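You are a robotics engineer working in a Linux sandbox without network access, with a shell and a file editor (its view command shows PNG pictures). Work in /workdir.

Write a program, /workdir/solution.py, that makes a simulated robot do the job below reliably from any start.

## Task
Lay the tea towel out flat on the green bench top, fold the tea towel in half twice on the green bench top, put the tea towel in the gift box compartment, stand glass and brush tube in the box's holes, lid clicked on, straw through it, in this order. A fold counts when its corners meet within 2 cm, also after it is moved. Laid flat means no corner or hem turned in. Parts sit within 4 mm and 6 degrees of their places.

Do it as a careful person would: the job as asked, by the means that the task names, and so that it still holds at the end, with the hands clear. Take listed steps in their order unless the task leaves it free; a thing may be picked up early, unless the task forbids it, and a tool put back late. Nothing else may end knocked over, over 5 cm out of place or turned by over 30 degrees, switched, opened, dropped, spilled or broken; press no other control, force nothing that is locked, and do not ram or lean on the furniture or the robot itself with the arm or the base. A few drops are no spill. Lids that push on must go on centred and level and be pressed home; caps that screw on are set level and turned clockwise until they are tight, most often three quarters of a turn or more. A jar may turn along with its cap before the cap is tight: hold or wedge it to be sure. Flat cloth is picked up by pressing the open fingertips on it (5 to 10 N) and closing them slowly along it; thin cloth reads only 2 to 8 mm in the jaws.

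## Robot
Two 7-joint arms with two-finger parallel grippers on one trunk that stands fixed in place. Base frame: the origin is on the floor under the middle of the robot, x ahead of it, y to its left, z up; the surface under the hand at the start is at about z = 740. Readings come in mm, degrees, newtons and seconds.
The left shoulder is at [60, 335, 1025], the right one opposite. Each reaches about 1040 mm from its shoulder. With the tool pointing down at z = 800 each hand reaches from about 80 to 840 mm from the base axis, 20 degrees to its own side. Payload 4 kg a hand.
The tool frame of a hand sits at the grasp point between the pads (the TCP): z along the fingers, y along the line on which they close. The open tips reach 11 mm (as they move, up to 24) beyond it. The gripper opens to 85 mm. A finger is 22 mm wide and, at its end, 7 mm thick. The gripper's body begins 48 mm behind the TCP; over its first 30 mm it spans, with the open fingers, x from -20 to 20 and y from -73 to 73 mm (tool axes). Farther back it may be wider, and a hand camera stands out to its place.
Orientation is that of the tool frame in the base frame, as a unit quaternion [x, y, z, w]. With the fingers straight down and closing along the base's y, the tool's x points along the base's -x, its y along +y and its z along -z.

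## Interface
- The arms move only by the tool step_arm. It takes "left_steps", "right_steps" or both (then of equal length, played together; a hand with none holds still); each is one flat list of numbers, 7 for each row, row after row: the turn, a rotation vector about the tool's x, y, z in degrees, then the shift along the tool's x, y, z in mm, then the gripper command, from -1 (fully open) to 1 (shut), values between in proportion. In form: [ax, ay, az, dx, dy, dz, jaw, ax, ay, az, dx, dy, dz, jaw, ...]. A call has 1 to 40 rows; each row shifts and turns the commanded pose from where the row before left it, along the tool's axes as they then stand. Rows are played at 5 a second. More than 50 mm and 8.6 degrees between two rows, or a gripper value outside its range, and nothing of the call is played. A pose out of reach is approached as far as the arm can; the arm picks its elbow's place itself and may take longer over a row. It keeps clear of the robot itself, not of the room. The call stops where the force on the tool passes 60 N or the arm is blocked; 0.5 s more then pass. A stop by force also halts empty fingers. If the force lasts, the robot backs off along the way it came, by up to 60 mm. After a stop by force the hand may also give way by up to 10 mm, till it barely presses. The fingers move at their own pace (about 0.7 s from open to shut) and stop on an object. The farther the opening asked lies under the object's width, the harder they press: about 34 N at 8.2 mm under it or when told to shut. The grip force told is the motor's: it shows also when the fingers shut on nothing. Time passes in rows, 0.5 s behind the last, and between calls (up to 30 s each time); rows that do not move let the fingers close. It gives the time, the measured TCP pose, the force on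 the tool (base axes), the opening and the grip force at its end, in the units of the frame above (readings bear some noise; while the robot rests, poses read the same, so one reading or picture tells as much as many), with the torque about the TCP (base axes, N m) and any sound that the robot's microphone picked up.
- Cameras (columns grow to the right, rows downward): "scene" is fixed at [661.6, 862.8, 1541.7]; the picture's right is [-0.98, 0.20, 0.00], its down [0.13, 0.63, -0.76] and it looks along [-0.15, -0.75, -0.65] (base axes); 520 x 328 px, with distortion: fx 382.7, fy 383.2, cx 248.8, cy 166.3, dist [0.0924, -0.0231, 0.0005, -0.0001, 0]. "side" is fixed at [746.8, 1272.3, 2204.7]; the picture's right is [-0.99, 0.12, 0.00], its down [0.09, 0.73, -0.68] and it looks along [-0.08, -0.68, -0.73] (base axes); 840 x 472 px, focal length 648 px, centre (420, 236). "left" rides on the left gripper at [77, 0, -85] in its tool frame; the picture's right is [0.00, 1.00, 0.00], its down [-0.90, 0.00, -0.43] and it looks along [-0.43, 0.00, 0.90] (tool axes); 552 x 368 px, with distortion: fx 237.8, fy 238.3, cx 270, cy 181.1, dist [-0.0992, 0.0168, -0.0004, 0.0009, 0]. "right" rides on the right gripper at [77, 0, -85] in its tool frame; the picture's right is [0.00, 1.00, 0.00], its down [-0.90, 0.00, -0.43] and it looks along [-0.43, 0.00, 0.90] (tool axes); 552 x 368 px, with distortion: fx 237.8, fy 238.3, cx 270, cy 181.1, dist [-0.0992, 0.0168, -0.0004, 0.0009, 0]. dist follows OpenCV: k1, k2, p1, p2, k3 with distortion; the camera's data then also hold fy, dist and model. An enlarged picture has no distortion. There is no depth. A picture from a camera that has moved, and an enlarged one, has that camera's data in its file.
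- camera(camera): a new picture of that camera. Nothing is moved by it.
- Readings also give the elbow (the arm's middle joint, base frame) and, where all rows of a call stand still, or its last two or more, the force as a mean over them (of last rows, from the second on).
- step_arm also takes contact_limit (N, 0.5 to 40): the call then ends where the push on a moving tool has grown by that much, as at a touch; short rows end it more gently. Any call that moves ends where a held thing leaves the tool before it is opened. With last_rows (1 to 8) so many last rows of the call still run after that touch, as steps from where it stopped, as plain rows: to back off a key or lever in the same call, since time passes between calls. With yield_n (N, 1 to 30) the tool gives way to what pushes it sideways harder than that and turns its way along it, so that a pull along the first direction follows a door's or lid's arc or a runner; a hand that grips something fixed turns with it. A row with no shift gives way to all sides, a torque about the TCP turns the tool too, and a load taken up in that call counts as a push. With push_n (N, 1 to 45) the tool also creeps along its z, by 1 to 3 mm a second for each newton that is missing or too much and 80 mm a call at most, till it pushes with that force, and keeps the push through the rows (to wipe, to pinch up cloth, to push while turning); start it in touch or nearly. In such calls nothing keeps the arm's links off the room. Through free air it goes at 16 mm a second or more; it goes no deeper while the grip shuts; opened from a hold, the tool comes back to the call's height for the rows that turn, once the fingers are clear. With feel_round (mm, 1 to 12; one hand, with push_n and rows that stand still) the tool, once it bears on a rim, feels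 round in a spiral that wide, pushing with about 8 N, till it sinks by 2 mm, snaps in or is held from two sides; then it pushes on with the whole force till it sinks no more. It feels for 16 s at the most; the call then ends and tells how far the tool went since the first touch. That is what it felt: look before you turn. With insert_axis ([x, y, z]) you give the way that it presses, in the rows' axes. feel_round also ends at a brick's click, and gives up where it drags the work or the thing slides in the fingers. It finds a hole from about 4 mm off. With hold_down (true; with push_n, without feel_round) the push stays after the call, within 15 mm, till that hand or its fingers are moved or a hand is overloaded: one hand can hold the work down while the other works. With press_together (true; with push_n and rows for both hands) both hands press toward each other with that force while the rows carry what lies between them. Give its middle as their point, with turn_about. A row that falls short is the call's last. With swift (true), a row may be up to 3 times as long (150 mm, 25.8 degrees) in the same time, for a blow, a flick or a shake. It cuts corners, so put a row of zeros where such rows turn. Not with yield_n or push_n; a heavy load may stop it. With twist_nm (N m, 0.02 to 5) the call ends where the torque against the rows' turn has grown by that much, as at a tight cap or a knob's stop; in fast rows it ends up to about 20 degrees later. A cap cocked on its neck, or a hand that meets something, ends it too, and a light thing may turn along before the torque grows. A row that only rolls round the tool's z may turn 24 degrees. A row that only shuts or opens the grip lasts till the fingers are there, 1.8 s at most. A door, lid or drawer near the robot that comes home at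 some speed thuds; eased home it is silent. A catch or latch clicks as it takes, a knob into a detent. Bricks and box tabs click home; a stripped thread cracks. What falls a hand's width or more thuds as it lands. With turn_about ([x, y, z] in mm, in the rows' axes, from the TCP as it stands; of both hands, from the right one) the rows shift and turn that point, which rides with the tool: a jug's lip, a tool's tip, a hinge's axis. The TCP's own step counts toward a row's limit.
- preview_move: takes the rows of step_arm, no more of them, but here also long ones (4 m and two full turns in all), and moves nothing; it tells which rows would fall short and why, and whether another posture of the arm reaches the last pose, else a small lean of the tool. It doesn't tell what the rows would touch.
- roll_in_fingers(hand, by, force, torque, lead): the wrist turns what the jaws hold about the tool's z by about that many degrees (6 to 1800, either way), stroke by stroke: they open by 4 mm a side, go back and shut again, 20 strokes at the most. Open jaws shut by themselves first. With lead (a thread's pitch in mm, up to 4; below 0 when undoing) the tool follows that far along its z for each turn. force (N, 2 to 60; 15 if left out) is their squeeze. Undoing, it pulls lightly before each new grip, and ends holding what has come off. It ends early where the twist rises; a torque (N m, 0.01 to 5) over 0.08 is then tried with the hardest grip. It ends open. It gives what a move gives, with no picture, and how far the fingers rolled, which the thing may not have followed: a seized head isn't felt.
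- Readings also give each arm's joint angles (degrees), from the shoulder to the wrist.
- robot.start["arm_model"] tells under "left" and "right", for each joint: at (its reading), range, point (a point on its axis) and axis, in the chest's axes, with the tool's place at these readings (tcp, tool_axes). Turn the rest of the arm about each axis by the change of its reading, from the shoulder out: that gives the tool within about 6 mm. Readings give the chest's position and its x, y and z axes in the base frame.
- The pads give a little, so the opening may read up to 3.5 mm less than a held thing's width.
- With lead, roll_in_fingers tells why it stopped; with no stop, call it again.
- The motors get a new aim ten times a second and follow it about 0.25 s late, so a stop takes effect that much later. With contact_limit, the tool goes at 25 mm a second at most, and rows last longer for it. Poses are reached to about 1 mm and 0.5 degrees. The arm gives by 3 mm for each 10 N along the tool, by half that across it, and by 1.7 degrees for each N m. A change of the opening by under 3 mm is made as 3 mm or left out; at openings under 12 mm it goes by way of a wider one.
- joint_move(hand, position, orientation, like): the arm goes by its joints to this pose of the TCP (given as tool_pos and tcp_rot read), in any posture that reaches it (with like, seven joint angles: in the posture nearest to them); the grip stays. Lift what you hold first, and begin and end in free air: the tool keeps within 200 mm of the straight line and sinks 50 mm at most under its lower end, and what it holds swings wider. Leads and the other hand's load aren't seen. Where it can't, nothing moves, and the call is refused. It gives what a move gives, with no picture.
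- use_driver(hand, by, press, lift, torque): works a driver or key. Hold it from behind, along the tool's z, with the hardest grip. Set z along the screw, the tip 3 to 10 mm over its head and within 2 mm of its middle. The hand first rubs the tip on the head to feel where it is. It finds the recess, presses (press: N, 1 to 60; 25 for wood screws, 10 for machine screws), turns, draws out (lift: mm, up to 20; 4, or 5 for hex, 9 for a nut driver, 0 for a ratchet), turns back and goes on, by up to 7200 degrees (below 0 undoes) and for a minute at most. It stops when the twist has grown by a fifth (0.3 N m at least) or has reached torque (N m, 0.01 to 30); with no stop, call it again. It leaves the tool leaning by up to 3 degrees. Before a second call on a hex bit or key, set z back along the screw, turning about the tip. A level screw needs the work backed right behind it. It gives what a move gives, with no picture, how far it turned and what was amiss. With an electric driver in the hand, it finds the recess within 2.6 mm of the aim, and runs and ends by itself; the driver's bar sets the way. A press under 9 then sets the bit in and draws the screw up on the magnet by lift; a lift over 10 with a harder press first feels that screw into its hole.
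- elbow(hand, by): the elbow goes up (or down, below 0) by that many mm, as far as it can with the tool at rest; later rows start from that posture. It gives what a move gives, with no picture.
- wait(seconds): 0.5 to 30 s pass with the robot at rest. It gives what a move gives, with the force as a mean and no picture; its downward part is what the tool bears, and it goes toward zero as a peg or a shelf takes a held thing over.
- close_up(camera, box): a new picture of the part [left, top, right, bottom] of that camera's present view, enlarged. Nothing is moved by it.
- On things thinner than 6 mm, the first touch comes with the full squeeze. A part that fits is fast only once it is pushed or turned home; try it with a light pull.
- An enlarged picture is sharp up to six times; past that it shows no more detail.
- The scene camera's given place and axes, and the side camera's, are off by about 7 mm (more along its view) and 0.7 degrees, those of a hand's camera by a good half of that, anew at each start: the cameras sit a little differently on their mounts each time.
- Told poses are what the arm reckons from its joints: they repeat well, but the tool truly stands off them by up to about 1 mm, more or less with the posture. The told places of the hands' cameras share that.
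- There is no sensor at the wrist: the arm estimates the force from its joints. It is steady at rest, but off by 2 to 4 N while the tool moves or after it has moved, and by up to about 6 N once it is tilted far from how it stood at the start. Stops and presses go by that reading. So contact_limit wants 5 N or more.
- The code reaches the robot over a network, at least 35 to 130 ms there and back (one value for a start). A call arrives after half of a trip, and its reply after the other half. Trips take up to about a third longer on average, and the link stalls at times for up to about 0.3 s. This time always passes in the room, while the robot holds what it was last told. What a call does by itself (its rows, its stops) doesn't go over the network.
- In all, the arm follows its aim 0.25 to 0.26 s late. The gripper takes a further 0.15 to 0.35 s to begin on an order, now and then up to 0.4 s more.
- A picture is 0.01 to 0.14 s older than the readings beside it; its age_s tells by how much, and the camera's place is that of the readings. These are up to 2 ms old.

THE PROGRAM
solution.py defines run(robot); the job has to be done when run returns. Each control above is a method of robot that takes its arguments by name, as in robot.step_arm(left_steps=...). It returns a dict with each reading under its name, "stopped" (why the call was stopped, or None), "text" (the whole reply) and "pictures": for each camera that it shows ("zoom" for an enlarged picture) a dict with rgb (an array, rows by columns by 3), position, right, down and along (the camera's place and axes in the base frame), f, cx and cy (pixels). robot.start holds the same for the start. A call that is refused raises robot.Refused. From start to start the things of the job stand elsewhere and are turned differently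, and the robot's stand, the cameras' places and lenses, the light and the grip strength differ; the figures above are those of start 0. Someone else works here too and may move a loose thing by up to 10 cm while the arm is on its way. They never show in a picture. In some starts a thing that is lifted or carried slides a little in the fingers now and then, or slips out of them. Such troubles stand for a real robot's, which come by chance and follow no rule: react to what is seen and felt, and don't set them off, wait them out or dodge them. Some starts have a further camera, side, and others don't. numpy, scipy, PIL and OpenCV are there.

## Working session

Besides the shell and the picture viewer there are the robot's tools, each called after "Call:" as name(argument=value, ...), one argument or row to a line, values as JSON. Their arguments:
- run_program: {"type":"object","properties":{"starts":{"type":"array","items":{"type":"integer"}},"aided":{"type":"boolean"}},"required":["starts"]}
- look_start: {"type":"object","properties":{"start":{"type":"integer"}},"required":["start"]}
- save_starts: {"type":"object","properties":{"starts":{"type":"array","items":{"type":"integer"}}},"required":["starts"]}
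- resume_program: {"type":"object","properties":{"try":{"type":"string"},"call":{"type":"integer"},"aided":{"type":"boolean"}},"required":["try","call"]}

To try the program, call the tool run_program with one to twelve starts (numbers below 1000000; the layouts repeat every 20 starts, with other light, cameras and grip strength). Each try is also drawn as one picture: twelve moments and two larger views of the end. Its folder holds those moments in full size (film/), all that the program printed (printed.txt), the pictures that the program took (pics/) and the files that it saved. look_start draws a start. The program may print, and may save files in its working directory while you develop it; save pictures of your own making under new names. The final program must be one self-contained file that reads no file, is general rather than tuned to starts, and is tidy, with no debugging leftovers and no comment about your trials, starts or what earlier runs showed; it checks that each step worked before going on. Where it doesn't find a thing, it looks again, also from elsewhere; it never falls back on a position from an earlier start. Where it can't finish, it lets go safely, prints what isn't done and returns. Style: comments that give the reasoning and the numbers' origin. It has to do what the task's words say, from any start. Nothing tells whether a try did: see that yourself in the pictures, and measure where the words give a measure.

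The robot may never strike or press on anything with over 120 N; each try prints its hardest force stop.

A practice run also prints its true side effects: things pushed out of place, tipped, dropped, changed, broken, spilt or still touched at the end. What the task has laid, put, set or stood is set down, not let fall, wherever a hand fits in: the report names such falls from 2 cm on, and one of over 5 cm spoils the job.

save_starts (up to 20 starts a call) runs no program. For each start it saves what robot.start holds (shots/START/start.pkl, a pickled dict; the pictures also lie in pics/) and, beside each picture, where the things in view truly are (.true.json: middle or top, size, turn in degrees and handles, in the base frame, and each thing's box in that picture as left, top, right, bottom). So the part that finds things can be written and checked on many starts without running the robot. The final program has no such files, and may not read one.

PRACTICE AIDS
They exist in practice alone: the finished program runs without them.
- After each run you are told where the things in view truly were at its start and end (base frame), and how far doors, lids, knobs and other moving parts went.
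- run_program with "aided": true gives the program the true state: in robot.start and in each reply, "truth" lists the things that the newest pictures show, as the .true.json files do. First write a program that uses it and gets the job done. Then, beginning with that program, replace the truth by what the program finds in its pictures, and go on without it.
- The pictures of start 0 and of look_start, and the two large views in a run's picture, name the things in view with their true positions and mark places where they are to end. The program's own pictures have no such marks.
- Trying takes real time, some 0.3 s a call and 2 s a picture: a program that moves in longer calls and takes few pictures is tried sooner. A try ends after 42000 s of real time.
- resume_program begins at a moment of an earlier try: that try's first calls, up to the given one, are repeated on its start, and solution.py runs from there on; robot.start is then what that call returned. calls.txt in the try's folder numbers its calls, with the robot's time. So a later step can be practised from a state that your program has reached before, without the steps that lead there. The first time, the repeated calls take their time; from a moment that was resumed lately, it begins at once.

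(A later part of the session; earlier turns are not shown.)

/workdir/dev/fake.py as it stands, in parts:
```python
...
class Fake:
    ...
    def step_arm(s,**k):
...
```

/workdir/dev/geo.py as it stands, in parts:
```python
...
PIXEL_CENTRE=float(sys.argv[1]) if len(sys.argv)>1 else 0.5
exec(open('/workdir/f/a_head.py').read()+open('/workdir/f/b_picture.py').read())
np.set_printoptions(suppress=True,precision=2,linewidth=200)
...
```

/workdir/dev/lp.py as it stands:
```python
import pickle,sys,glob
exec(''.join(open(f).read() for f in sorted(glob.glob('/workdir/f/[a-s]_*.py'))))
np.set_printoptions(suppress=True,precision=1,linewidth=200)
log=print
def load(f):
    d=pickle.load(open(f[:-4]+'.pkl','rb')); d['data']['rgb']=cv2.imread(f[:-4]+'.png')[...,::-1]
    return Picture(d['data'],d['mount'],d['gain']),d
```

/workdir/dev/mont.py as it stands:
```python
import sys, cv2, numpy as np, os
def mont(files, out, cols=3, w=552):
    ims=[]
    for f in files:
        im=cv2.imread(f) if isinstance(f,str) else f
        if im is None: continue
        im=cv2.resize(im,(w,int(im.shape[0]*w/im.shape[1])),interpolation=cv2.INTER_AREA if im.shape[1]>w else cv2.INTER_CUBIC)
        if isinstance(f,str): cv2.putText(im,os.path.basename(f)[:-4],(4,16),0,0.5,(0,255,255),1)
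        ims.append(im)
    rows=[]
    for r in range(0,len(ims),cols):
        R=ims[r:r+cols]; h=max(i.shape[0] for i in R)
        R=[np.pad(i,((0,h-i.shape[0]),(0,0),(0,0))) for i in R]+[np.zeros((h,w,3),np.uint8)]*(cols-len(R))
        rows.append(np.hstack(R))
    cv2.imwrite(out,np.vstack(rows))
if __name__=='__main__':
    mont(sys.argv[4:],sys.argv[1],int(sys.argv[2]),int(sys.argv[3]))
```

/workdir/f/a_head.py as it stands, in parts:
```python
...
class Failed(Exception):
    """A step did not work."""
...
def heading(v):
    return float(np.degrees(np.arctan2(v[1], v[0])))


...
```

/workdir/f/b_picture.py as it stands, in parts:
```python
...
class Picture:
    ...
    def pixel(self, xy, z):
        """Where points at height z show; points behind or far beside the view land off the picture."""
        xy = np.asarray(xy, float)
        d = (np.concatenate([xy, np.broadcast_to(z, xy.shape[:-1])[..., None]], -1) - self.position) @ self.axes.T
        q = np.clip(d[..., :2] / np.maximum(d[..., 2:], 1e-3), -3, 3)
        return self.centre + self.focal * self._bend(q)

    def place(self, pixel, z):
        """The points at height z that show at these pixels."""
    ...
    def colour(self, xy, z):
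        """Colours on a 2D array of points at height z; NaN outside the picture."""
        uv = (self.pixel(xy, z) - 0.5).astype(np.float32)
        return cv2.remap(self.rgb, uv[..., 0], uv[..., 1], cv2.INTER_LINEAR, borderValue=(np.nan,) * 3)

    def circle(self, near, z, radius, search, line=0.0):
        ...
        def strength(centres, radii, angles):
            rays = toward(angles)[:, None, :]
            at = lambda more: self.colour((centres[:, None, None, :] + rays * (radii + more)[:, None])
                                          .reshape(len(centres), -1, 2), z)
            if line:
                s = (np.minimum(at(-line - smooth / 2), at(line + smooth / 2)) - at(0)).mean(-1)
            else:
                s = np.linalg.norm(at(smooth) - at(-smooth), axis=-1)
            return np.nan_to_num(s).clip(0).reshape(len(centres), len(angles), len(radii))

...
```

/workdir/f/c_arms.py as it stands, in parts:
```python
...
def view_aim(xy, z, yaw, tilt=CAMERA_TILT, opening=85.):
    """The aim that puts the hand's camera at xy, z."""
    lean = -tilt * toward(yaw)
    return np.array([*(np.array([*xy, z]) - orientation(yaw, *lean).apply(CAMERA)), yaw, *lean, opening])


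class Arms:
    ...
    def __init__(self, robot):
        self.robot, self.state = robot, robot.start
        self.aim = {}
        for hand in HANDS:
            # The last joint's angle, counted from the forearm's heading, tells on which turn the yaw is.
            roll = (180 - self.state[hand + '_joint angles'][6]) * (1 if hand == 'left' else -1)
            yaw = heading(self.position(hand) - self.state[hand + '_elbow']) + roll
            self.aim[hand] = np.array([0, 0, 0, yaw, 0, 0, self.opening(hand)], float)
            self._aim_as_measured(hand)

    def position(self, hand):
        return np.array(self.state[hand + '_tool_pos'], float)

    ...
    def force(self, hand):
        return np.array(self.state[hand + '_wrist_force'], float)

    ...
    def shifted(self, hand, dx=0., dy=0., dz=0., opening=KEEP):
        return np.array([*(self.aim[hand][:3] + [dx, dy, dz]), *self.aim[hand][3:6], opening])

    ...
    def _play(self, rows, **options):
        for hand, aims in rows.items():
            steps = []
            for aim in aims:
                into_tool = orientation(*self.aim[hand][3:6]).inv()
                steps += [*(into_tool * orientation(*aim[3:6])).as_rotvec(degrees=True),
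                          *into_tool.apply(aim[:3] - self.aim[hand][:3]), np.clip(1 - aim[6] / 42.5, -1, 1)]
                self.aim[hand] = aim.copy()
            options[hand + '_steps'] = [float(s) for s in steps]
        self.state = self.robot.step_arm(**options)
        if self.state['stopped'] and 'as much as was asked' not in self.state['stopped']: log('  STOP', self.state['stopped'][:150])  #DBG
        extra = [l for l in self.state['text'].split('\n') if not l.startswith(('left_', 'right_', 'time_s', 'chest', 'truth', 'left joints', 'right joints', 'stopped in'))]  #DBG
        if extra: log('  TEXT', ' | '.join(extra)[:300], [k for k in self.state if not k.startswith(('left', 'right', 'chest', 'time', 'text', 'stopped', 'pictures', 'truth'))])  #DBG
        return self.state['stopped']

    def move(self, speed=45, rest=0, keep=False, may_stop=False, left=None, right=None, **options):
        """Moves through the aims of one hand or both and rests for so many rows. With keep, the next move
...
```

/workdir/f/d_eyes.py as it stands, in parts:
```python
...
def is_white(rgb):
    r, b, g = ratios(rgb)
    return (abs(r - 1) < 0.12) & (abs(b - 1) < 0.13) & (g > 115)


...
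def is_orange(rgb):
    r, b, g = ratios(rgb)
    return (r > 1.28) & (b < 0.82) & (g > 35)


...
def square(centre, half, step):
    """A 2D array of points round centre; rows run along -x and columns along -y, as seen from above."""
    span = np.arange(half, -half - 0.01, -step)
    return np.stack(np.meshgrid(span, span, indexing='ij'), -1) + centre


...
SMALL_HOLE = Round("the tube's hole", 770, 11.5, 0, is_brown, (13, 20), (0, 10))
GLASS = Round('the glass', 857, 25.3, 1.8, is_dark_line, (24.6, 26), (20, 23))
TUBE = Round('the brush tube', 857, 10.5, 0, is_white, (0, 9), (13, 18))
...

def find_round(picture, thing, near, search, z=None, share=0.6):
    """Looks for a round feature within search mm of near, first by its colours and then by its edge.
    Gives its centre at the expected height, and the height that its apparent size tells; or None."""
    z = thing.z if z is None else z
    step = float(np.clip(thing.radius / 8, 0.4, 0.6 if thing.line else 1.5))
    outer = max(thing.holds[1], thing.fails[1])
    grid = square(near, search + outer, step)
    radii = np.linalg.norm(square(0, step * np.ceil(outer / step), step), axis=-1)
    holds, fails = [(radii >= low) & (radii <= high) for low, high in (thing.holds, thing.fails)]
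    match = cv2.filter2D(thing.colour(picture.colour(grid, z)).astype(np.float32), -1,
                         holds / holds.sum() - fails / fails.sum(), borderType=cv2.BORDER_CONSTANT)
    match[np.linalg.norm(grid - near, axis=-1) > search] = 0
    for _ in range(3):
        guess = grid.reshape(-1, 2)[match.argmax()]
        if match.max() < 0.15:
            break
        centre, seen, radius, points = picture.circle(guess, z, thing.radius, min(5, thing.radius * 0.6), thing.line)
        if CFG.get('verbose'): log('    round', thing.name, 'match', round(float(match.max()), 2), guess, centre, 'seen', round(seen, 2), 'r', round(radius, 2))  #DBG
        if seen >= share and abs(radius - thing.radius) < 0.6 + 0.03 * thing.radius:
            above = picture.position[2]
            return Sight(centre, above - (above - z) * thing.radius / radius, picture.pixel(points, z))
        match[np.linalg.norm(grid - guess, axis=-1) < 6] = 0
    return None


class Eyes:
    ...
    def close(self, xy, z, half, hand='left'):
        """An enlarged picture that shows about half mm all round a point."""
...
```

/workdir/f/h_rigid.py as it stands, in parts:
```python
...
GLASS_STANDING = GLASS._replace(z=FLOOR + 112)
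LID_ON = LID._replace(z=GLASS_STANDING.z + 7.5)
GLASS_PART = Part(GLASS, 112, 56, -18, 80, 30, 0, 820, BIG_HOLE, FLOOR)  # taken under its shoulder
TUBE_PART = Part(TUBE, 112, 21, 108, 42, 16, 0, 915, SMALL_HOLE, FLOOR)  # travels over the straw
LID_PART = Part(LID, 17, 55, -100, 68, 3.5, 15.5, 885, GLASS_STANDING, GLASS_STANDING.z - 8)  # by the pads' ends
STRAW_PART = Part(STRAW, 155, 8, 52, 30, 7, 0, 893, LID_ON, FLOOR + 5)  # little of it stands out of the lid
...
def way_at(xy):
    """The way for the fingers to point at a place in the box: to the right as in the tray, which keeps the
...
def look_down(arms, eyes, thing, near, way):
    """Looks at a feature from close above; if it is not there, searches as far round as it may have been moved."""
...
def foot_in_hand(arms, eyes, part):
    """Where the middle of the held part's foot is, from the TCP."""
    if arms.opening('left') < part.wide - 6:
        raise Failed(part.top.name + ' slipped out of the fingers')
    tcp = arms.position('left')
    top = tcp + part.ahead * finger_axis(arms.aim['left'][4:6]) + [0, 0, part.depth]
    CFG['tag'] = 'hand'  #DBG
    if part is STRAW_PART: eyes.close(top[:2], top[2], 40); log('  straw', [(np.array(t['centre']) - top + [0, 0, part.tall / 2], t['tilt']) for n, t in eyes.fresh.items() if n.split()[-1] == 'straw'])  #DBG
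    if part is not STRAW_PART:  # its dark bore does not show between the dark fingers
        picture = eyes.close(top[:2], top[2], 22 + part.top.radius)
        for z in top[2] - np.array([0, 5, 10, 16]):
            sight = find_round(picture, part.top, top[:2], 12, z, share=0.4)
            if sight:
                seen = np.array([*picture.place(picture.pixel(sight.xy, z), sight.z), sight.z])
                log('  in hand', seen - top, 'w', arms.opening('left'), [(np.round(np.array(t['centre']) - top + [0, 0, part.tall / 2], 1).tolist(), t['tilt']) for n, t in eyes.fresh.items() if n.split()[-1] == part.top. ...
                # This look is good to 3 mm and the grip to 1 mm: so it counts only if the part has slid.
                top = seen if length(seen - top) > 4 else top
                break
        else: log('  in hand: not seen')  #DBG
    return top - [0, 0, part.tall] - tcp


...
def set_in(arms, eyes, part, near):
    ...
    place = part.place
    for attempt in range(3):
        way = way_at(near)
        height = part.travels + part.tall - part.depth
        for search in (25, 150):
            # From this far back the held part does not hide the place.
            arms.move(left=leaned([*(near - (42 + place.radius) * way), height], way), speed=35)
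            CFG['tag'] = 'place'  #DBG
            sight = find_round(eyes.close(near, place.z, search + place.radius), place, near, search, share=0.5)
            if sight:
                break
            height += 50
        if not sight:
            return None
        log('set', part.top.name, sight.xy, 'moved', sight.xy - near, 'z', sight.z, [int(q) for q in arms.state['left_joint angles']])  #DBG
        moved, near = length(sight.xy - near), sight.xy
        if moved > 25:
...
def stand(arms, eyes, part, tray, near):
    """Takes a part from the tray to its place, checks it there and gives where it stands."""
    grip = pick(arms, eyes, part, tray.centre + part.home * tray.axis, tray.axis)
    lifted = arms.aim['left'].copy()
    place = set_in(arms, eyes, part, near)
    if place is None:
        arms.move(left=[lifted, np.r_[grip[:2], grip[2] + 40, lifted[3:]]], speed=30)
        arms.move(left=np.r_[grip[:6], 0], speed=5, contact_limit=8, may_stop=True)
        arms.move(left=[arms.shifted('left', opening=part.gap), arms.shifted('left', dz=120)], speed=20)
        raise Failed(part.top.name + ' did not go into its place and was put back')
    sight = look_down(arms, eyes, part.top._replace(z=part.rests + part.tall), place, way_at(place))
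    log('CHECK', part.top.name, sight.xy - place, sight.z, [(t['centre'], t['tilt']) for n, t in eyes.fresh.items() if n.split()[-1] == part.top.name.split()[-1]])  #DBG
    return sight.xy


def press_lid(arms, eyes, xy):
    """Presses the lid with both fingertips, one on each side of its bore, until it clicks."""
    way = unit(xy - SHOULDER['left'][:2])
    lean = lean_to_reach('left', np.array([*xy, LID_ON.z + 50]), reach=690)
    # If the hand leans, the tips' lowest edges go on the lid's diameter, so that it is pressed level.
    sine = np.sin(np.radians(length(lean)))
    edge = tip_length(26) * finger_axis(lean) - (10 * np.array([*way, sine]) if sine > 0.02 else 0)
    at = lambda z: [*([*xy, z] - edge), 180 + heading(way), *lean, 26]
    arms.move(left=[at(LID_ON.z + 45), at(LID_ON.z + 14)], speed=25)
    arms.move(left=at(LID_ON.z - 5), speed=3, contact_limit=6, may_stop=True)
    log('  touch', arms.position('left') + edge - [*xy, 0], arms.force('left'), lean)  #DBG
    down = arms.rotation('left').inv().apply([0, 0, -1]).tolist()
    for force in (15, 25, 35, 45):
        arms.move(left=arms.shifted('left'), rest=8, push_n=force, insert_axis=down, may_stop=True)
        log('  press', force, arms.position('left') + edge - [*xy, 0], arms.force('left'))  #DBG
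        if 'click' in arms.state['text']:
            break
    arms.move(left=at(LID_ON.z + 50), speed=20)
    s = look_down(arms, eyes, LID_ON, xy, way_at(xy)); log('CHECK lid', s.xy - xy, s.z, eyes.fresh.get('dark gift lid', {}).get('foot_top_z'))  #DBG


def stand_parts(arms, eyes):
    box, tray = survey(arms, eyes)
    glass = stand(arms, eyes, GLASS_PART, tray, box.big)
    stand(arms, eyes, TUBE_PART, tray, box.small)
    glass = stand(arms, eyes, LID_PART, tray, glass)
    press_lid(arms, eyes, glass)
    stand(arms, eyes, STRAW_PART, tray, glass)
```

View /workdir/v/m.png

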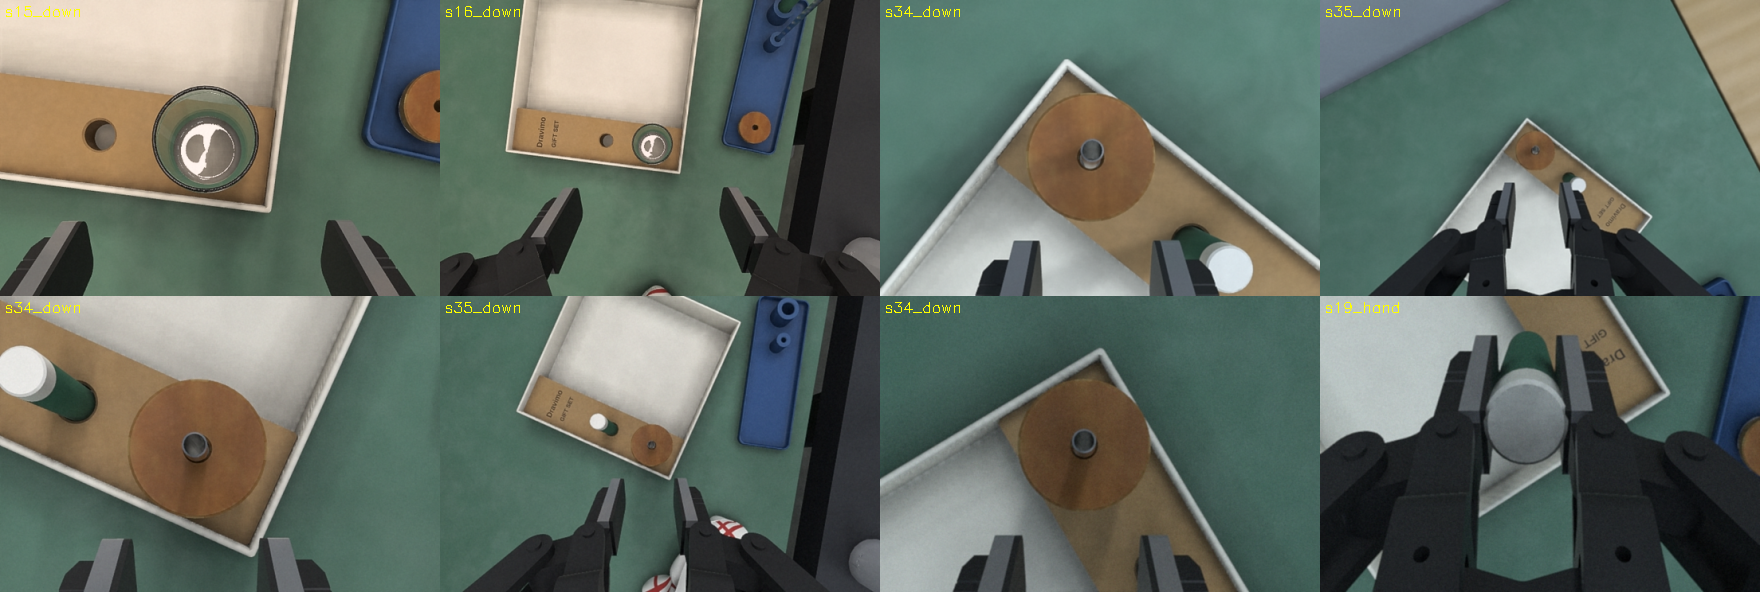

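```bash
cd /workdir; python3 - <<'E'
s=open('f/b_picture.py').read()
s=s.replace("s = (np.minimum(at(-line - smooth / 2), at(line + smooth / 2)) - at(0)).mean(-1)","inside = (at(-line / 3) + at(0) + at(line / 3)) / 3\n                s = (np.minimum(at(-line - smooth / 2), at(line + smooth / 2)) - inside).mean(-1)")
open('f/b_picture.py','w').write(s)
s=open('f/d_eyes.py').read()
s=s.replace("def find_round(picture, thing, near, search, z=None, share=0.6):","def find_round(picture, thing, near, search, z=None, share=0.5):")
s=s.replace("(abs(b - 1) < 0.13) & (g > 115)","(abs(b - 1) < 0.13) & (g > 95)")
open('f/d_eyes.py','w').write(s)
s=open('f/c_arms.py').read()
s=s.replace("self.robot, self.state = robot, robot.start","self.robot, self.state, self.heard = robot, robot.start, ''")
s=s.replace("        self.state = self.robot.step_arm(**options)\n","        self.state = self.robot.step_arm(**options)\n        self.heard += str(self.state.get('heard', ''))\n")
s=s.replace("'right joints', 'stopped in'))]","'right joints', 'stopped in', 'stops so far'))]").replace(", [k for k in self.state if not k.startswith(('left', 'right', 'chest', 'time', 'text', 'stopped', 'pictures', 'truth'))])",")")
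open('f/c_arms.py','w').write(s)
s=open('f/h_rigid.py').read()
s=s.replace("GLASS_STANDING.z + 7.5","GLASS_STANDING.z + 9").replace("68, 3.5, 15.5, 885","68, 6, 15.5, 885")
s=s.replace("                seen = np.array([*picture.place(picture.pixel(sight.xy, z), sight.z), sight.z])\n","                true_z = z if part is TUBE_PART else sight.z  # the cap is too small to tell its distance\n                seen = np.array([*picture.place(picture.pixel(sight.xy, z), true_z), true_z])\n")
s=s.replace("near, search, share=0.5)","near, search)")
a=s.index("    sight = look_down(arms, eyes, part.top._replace(z=part.rests"); b=s.index("def press_lid")
s=s[:a]+'''    top = part.top._replace(z=part.rests + part.tall)
    if part is STRAW_PART:
        # Seen from aside, the straw's grey top stands against the orange lid, clear of the bore.
        arms.move(left=view_aim(place - 50 * way_at(place), top.z + 175, 180 + heading(way_at(place))))
        CFG['tag'] = 'straw'  #DBG
        orange = is_orange(eyes.close(place, top.z, 40).colour(square(place, 2, 0.5), top.z)).mean()
        log('CHECK straw', orange, [(t['centre'], t['tilt']) for n, t in eyes.fresh.items() if n.split()[-1] == 'straw'])  #DBG
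        if orange > 0.7:
            raise Failed('the straw does not stand in the lid')
        return place
    sight = look_down(arms, eyes, top, place, way_at(place))
    log('CHECK', part.top.name, sight.xy - place, sight.z, [(t['centre'], t['tilt']) for n, t in eyes.fresh.items() if n.split()[-1] == part.top.name.split()[-1]])  #DBG
    if part is not TUBE_PART and sight.z > top.z + 8:
        raise Failed(top.name + ' stands too high')
    return sight.xy


def snapped(arms):
    return 'snap' in arms.heard or 'click' in arms.heard


'''+s[b:]
s=s.replace("LID_ON.z + 50]), reach=690)","LID_ON.z + 50]), reach=650)")
s=s.replace("""    for force in (15, 25, 35, 45):
        arms.move(left=arms.shifted('left'), rest=8, push_n=force, insert_axis=down, may_stop=True)
        log('  press', force, arms.position('left') + edge - [*xy, 0], arms.force('left'))  #DBG
        if 'click' in arms.state['text']:
            break
    arms.move(left=at(LID_ON.z + 50), speed=20)
""","""    for force in (15, 25, 35, 45):
        if not snapped(arms):
            arms.move(left=arms.shifted('left'), rest=8, push_n=force, insert_axis=down, may_stop=True)
            log('  press', force, arms.position('left') + edge - [*xy, 0], arms.force('left'))  #DBG
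    arms.move(left=at(LID_ON.z + 50), speed=20)
""")
s=s.replace("""    glass = stand(arms, eyes, LID_PART, tray, glass)
    press_lid(arms, eyes, glass)
""","""    arms.heard = ''
    glass = stand(arms, eyes, LID_PART, tray, glass)
    for _ in range(2):
        if not snapped(arms):
            press_lid(arms, eyes, glass)
    log('LID', snapped(arms))  #DBG
""")
open('f/h_rigid.py','w').write(s)
E
python3 - <<'E'
exec(open('/workdir/dev/lp.py').read())
CFG['verbose']=1
for s,c in ((119,[476,189.]),(111,[741,-17.]),(133,[513,183.]),(122,[608,-68.])):
    P,d=load(sorted(glob.glob(f'/workdir/runs/021_start{s}/s*_down.png'))[1]); find_round(P,GLASS_STANDING,np.array(c),45)
    P,d=load(sorted(glob.glob(f'/workdir/runs/021_start{s}/s*_down.png'))[0]); find_round(P,GLASS,np.array(d['truth']['gift glass']['centre'][:2]),45)
E
ls runs/011_start6 | tr '\n' ' '; ls -d runs/01[01]* | tr '\n' ' '; python3 dev/mont.py v/m.png 4 480 $(ls runs/011_start*/s*_heap.jpg)
```

```text
    round the glass match 0.63 [476.8 189.8] [476.6 189.7] seen 0.92 r 25.52
    round the glass match 0.46 [304.2  44.8] [304.4  44.7] seen 0.89 r 25.6
    round the glass match 0.83 [740.  -16.8] [740.2 -16.7] seen 0.93 r 25.29
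    round the glass match 0.53 [299.6 -79. ] [299.8 -78.8] seen 0.69 r 25.42
    round the glass match 0.58 [510.2 182.6] [510.5 182.6] seen 0.86 r 25.39
    round the glass match 0.29 [312.6  24.6] [312.7  24.4] seen 0.81 r 25.48
    round the glass match 0.57 [607.6 -67.8] [607.6 -67.8] seen 0.75 r 25.46
    round the glass match 0.46 [304.   35.8] [304.2  35.7] seen 0.68 r 25.57
calls.txt film film.png log.txt pics printed.txt s01_heap.jpg s01_heap.json s02_tip.jpg s03_diag.jpg s03_diag.json s04_hang.jpg s05_laid.jpg s06_pass1.jpg s06_pass1.json s07_f1_held.jpg s08_f1_hang.jpg s09_f1_laid.jpg s10_fold1.jpg s10_fold1.json s11_f2_held.jpg s12_f2_hang.jpg s13_f2_laid.jpg s14_fold2.jpg s14_fold2.json s15_c_held.jpg s16_c_hang.jpg s17_c_laid.jpg s18_box.jpg s18_box.json solution.py runs/010_start0 runs/010_start1 runs/010_start10 runs/010_start11 runs/010_start2 runs/010_start3 runs/010_start4 runs/010_start5 runs/010_start6 runs/010_start7 runs/010_start8 runs/010_start9 runs/011_start1 runs/011_start10 runs/011_start12 runs/011_start13 runs/011_start14 runs/011_start2 runs/011_start3 runs/011_start5 runs/011_start6 runs/011_start7 runs/011_start8 runs/011_start9 
```

View /workdir/v/m.png

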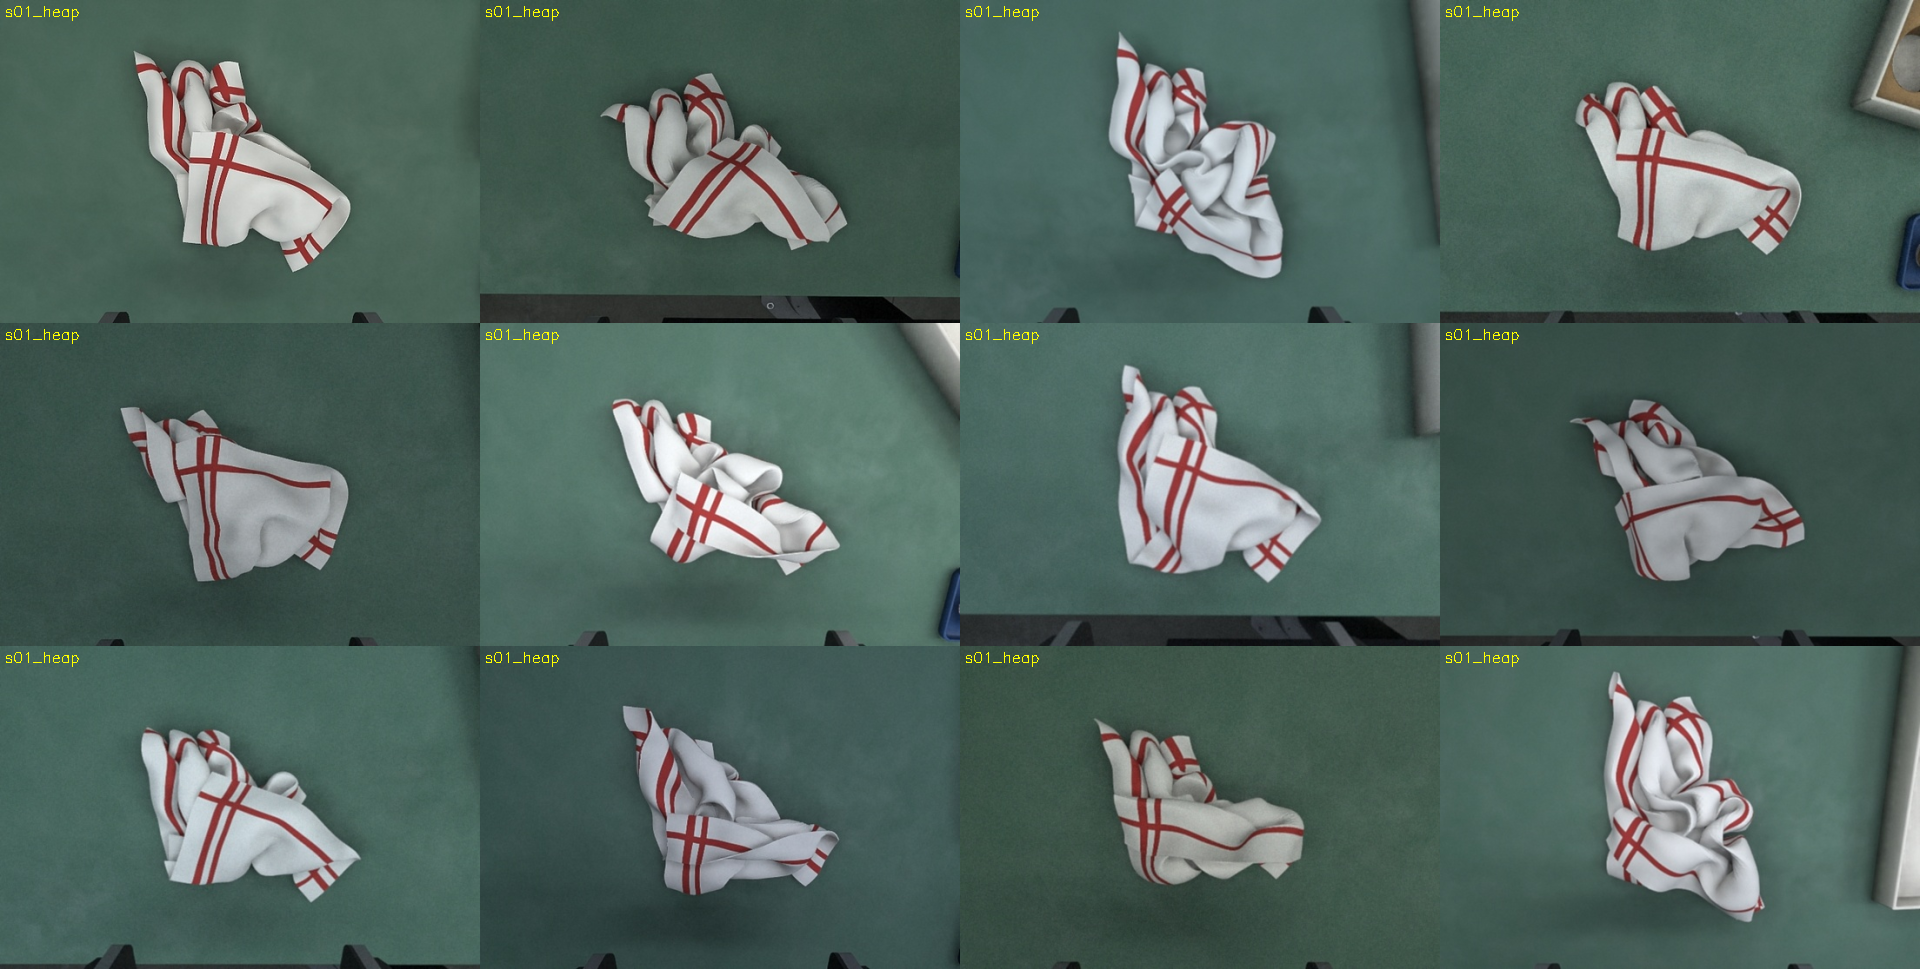

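```bash
cd /workdir; sed -i "s/857, 25.3, 1.8/857, 25.45, 1.8/" f/d_eyes.py; python3 dev/mont.py v/m.png 4 480 $(ls runs/011_start*/s*_tip.jpg | head -8) $(ls runs/011_start*/s*_diag.jpg); python3 dev/mont.py v/m2.png 4 480  $(ls runs/011_start*/s*_pass1.jpg) $(ls runs/011_start*/s*_pass2.jpg); for d in runs/011_start*; do echo $d $(grep -E "LONG|FLAT|FOLD1|MISS|LOST" $d/log.txt | cut -c1-80 | tr '\n' ' '); done
```

```text
runs/011_start1 LONG 518.7 FLAT1 True FLAT2 True PINCH f1 right MISS W 46 lean [0, 0] F 10.2 w 0.0 17.3 Fxy [-0.2, -0.3] dt 2.5 FOLD1 gaps along/across crease [[-8, 5], [-7, 6]] max 10
runs/011_start10 LONG 502.0 FLAT1 True FLAT2 True FOLD1 gaps along/across crease [[-5, 5], [-7, 2]] max 7
runs/011_start12 LONG 515.8 FLAT1 True FOLD1 gaps along/across crease [[9, -2], [8, 2]] max 10
runs/011_start13 LONG 477.4 PINCH tip right MISS W 58 lean [14, 28] F 5.5 w 0.7 24.8 Fxy [1.1, 2.3] dt 2.6 FLAT1 False FLAT2 True FOLD1 gaps along/across crease [[7, -3], [10, 2]] max 11
runs/011_start14 LONG 434.7 FLAT1 False PINCH edge right MISS W 52 lean [5, 8] F 6.4 w 0.0 29.5 Fxy [0.9, -0.7] dt 2.8 FLAT2 True FOLD1 gaps along/across crease [[14, 14], [28, 21]] max 35
runs/011_start2 LONG 422.8 FLAT1 False FLAT2 True FOLD1 gaps along/across crease [[-5, 3], [0, 2]] max 5
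runs/011_start3 LONG 480.8 FLAT1 False FLAT2 True FOLD1 gaps along/across crease [[18, 49], [9, 0]] max 54
runs/011_start5 LONG 465.6 FLAT1 False FLAT2 False FOLD1 gaps along/across crease [[15, 160], [31, 154]] max 172 PINCH f2 right MISS W 66 lean [-1, 3] F 6.0 w 0.0 27.7 Fxy [-1.0, -0.4] dt 2.8 PINCH f2 right MISS W 66 lean [0, 0] F 2.9 w 0.0 26.5 Fxy [-2.7, -0.2] dt 2.8 PINCH f2 right MISS W 66 lean [0, 0] F 3.9 w 0.0 26.8 Fxy [0.4, -0.8] dt 2.8 LOST no grip f2
runs/011_start6 LONG 484.3 FLAT1 True FOLD1 gaps along/across crease [[6, 4], [9, -1]] max 9
runs/011_start7 LONG 450.3 PINCH tip right MISS W 58 lean [13, 25] F 5.5 w 0.0 23.7 Fxy [-0.2, 1.2] dt 3.2 FLAT1 False PINCH short left MISS W 52 lean [1, -1] F -1.1 w 46.1 0.1 Fxy [1.3, 0.4] dt 1.6 PINCH short right MISS W 52 lean [0, 4] F 1.2 w 46.1 0.0 Fxy [-0.6, 1.1] dt 1.6 PINCH short left MISS W 60 lean [0, -1] F 2.4 w 53.6 0.1 Fxy [9.5, 8.6] dt 1.3 PINCH short right MISS W 60 lean [0, 5] F 0.3 w 54.7 0.4 Fxy [-9.2, -9.2] dt 1.3 PINCH short left MISS W 68 lean [0, 0] F 1.8 w 63.1 0.0 Fxy [0.0, -0.1] dt 0.7 PINCH short right MISS W 68 lean [1, 6] F -0.8 w 62.4 0.0 Fxy [-1.0, 0.9] dt 0.7 LOST no grip short
runs/011_start8 LONG 521.6 PINCH tip right MISS W 58 lean [13, 18] F 3.6 w 0.4 27.8 Fxy [0.4, 1.0] dt 2.6 FLAT1 True FOLD1 gaps along/across crease [[15, -1], [8, 2]] max 17
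runs/011_start9 LONG 487.9 FLAT1 False FLAT2 False FOLD1 gaps along/across crease [[20, 3], [29, -47]] max 56
```

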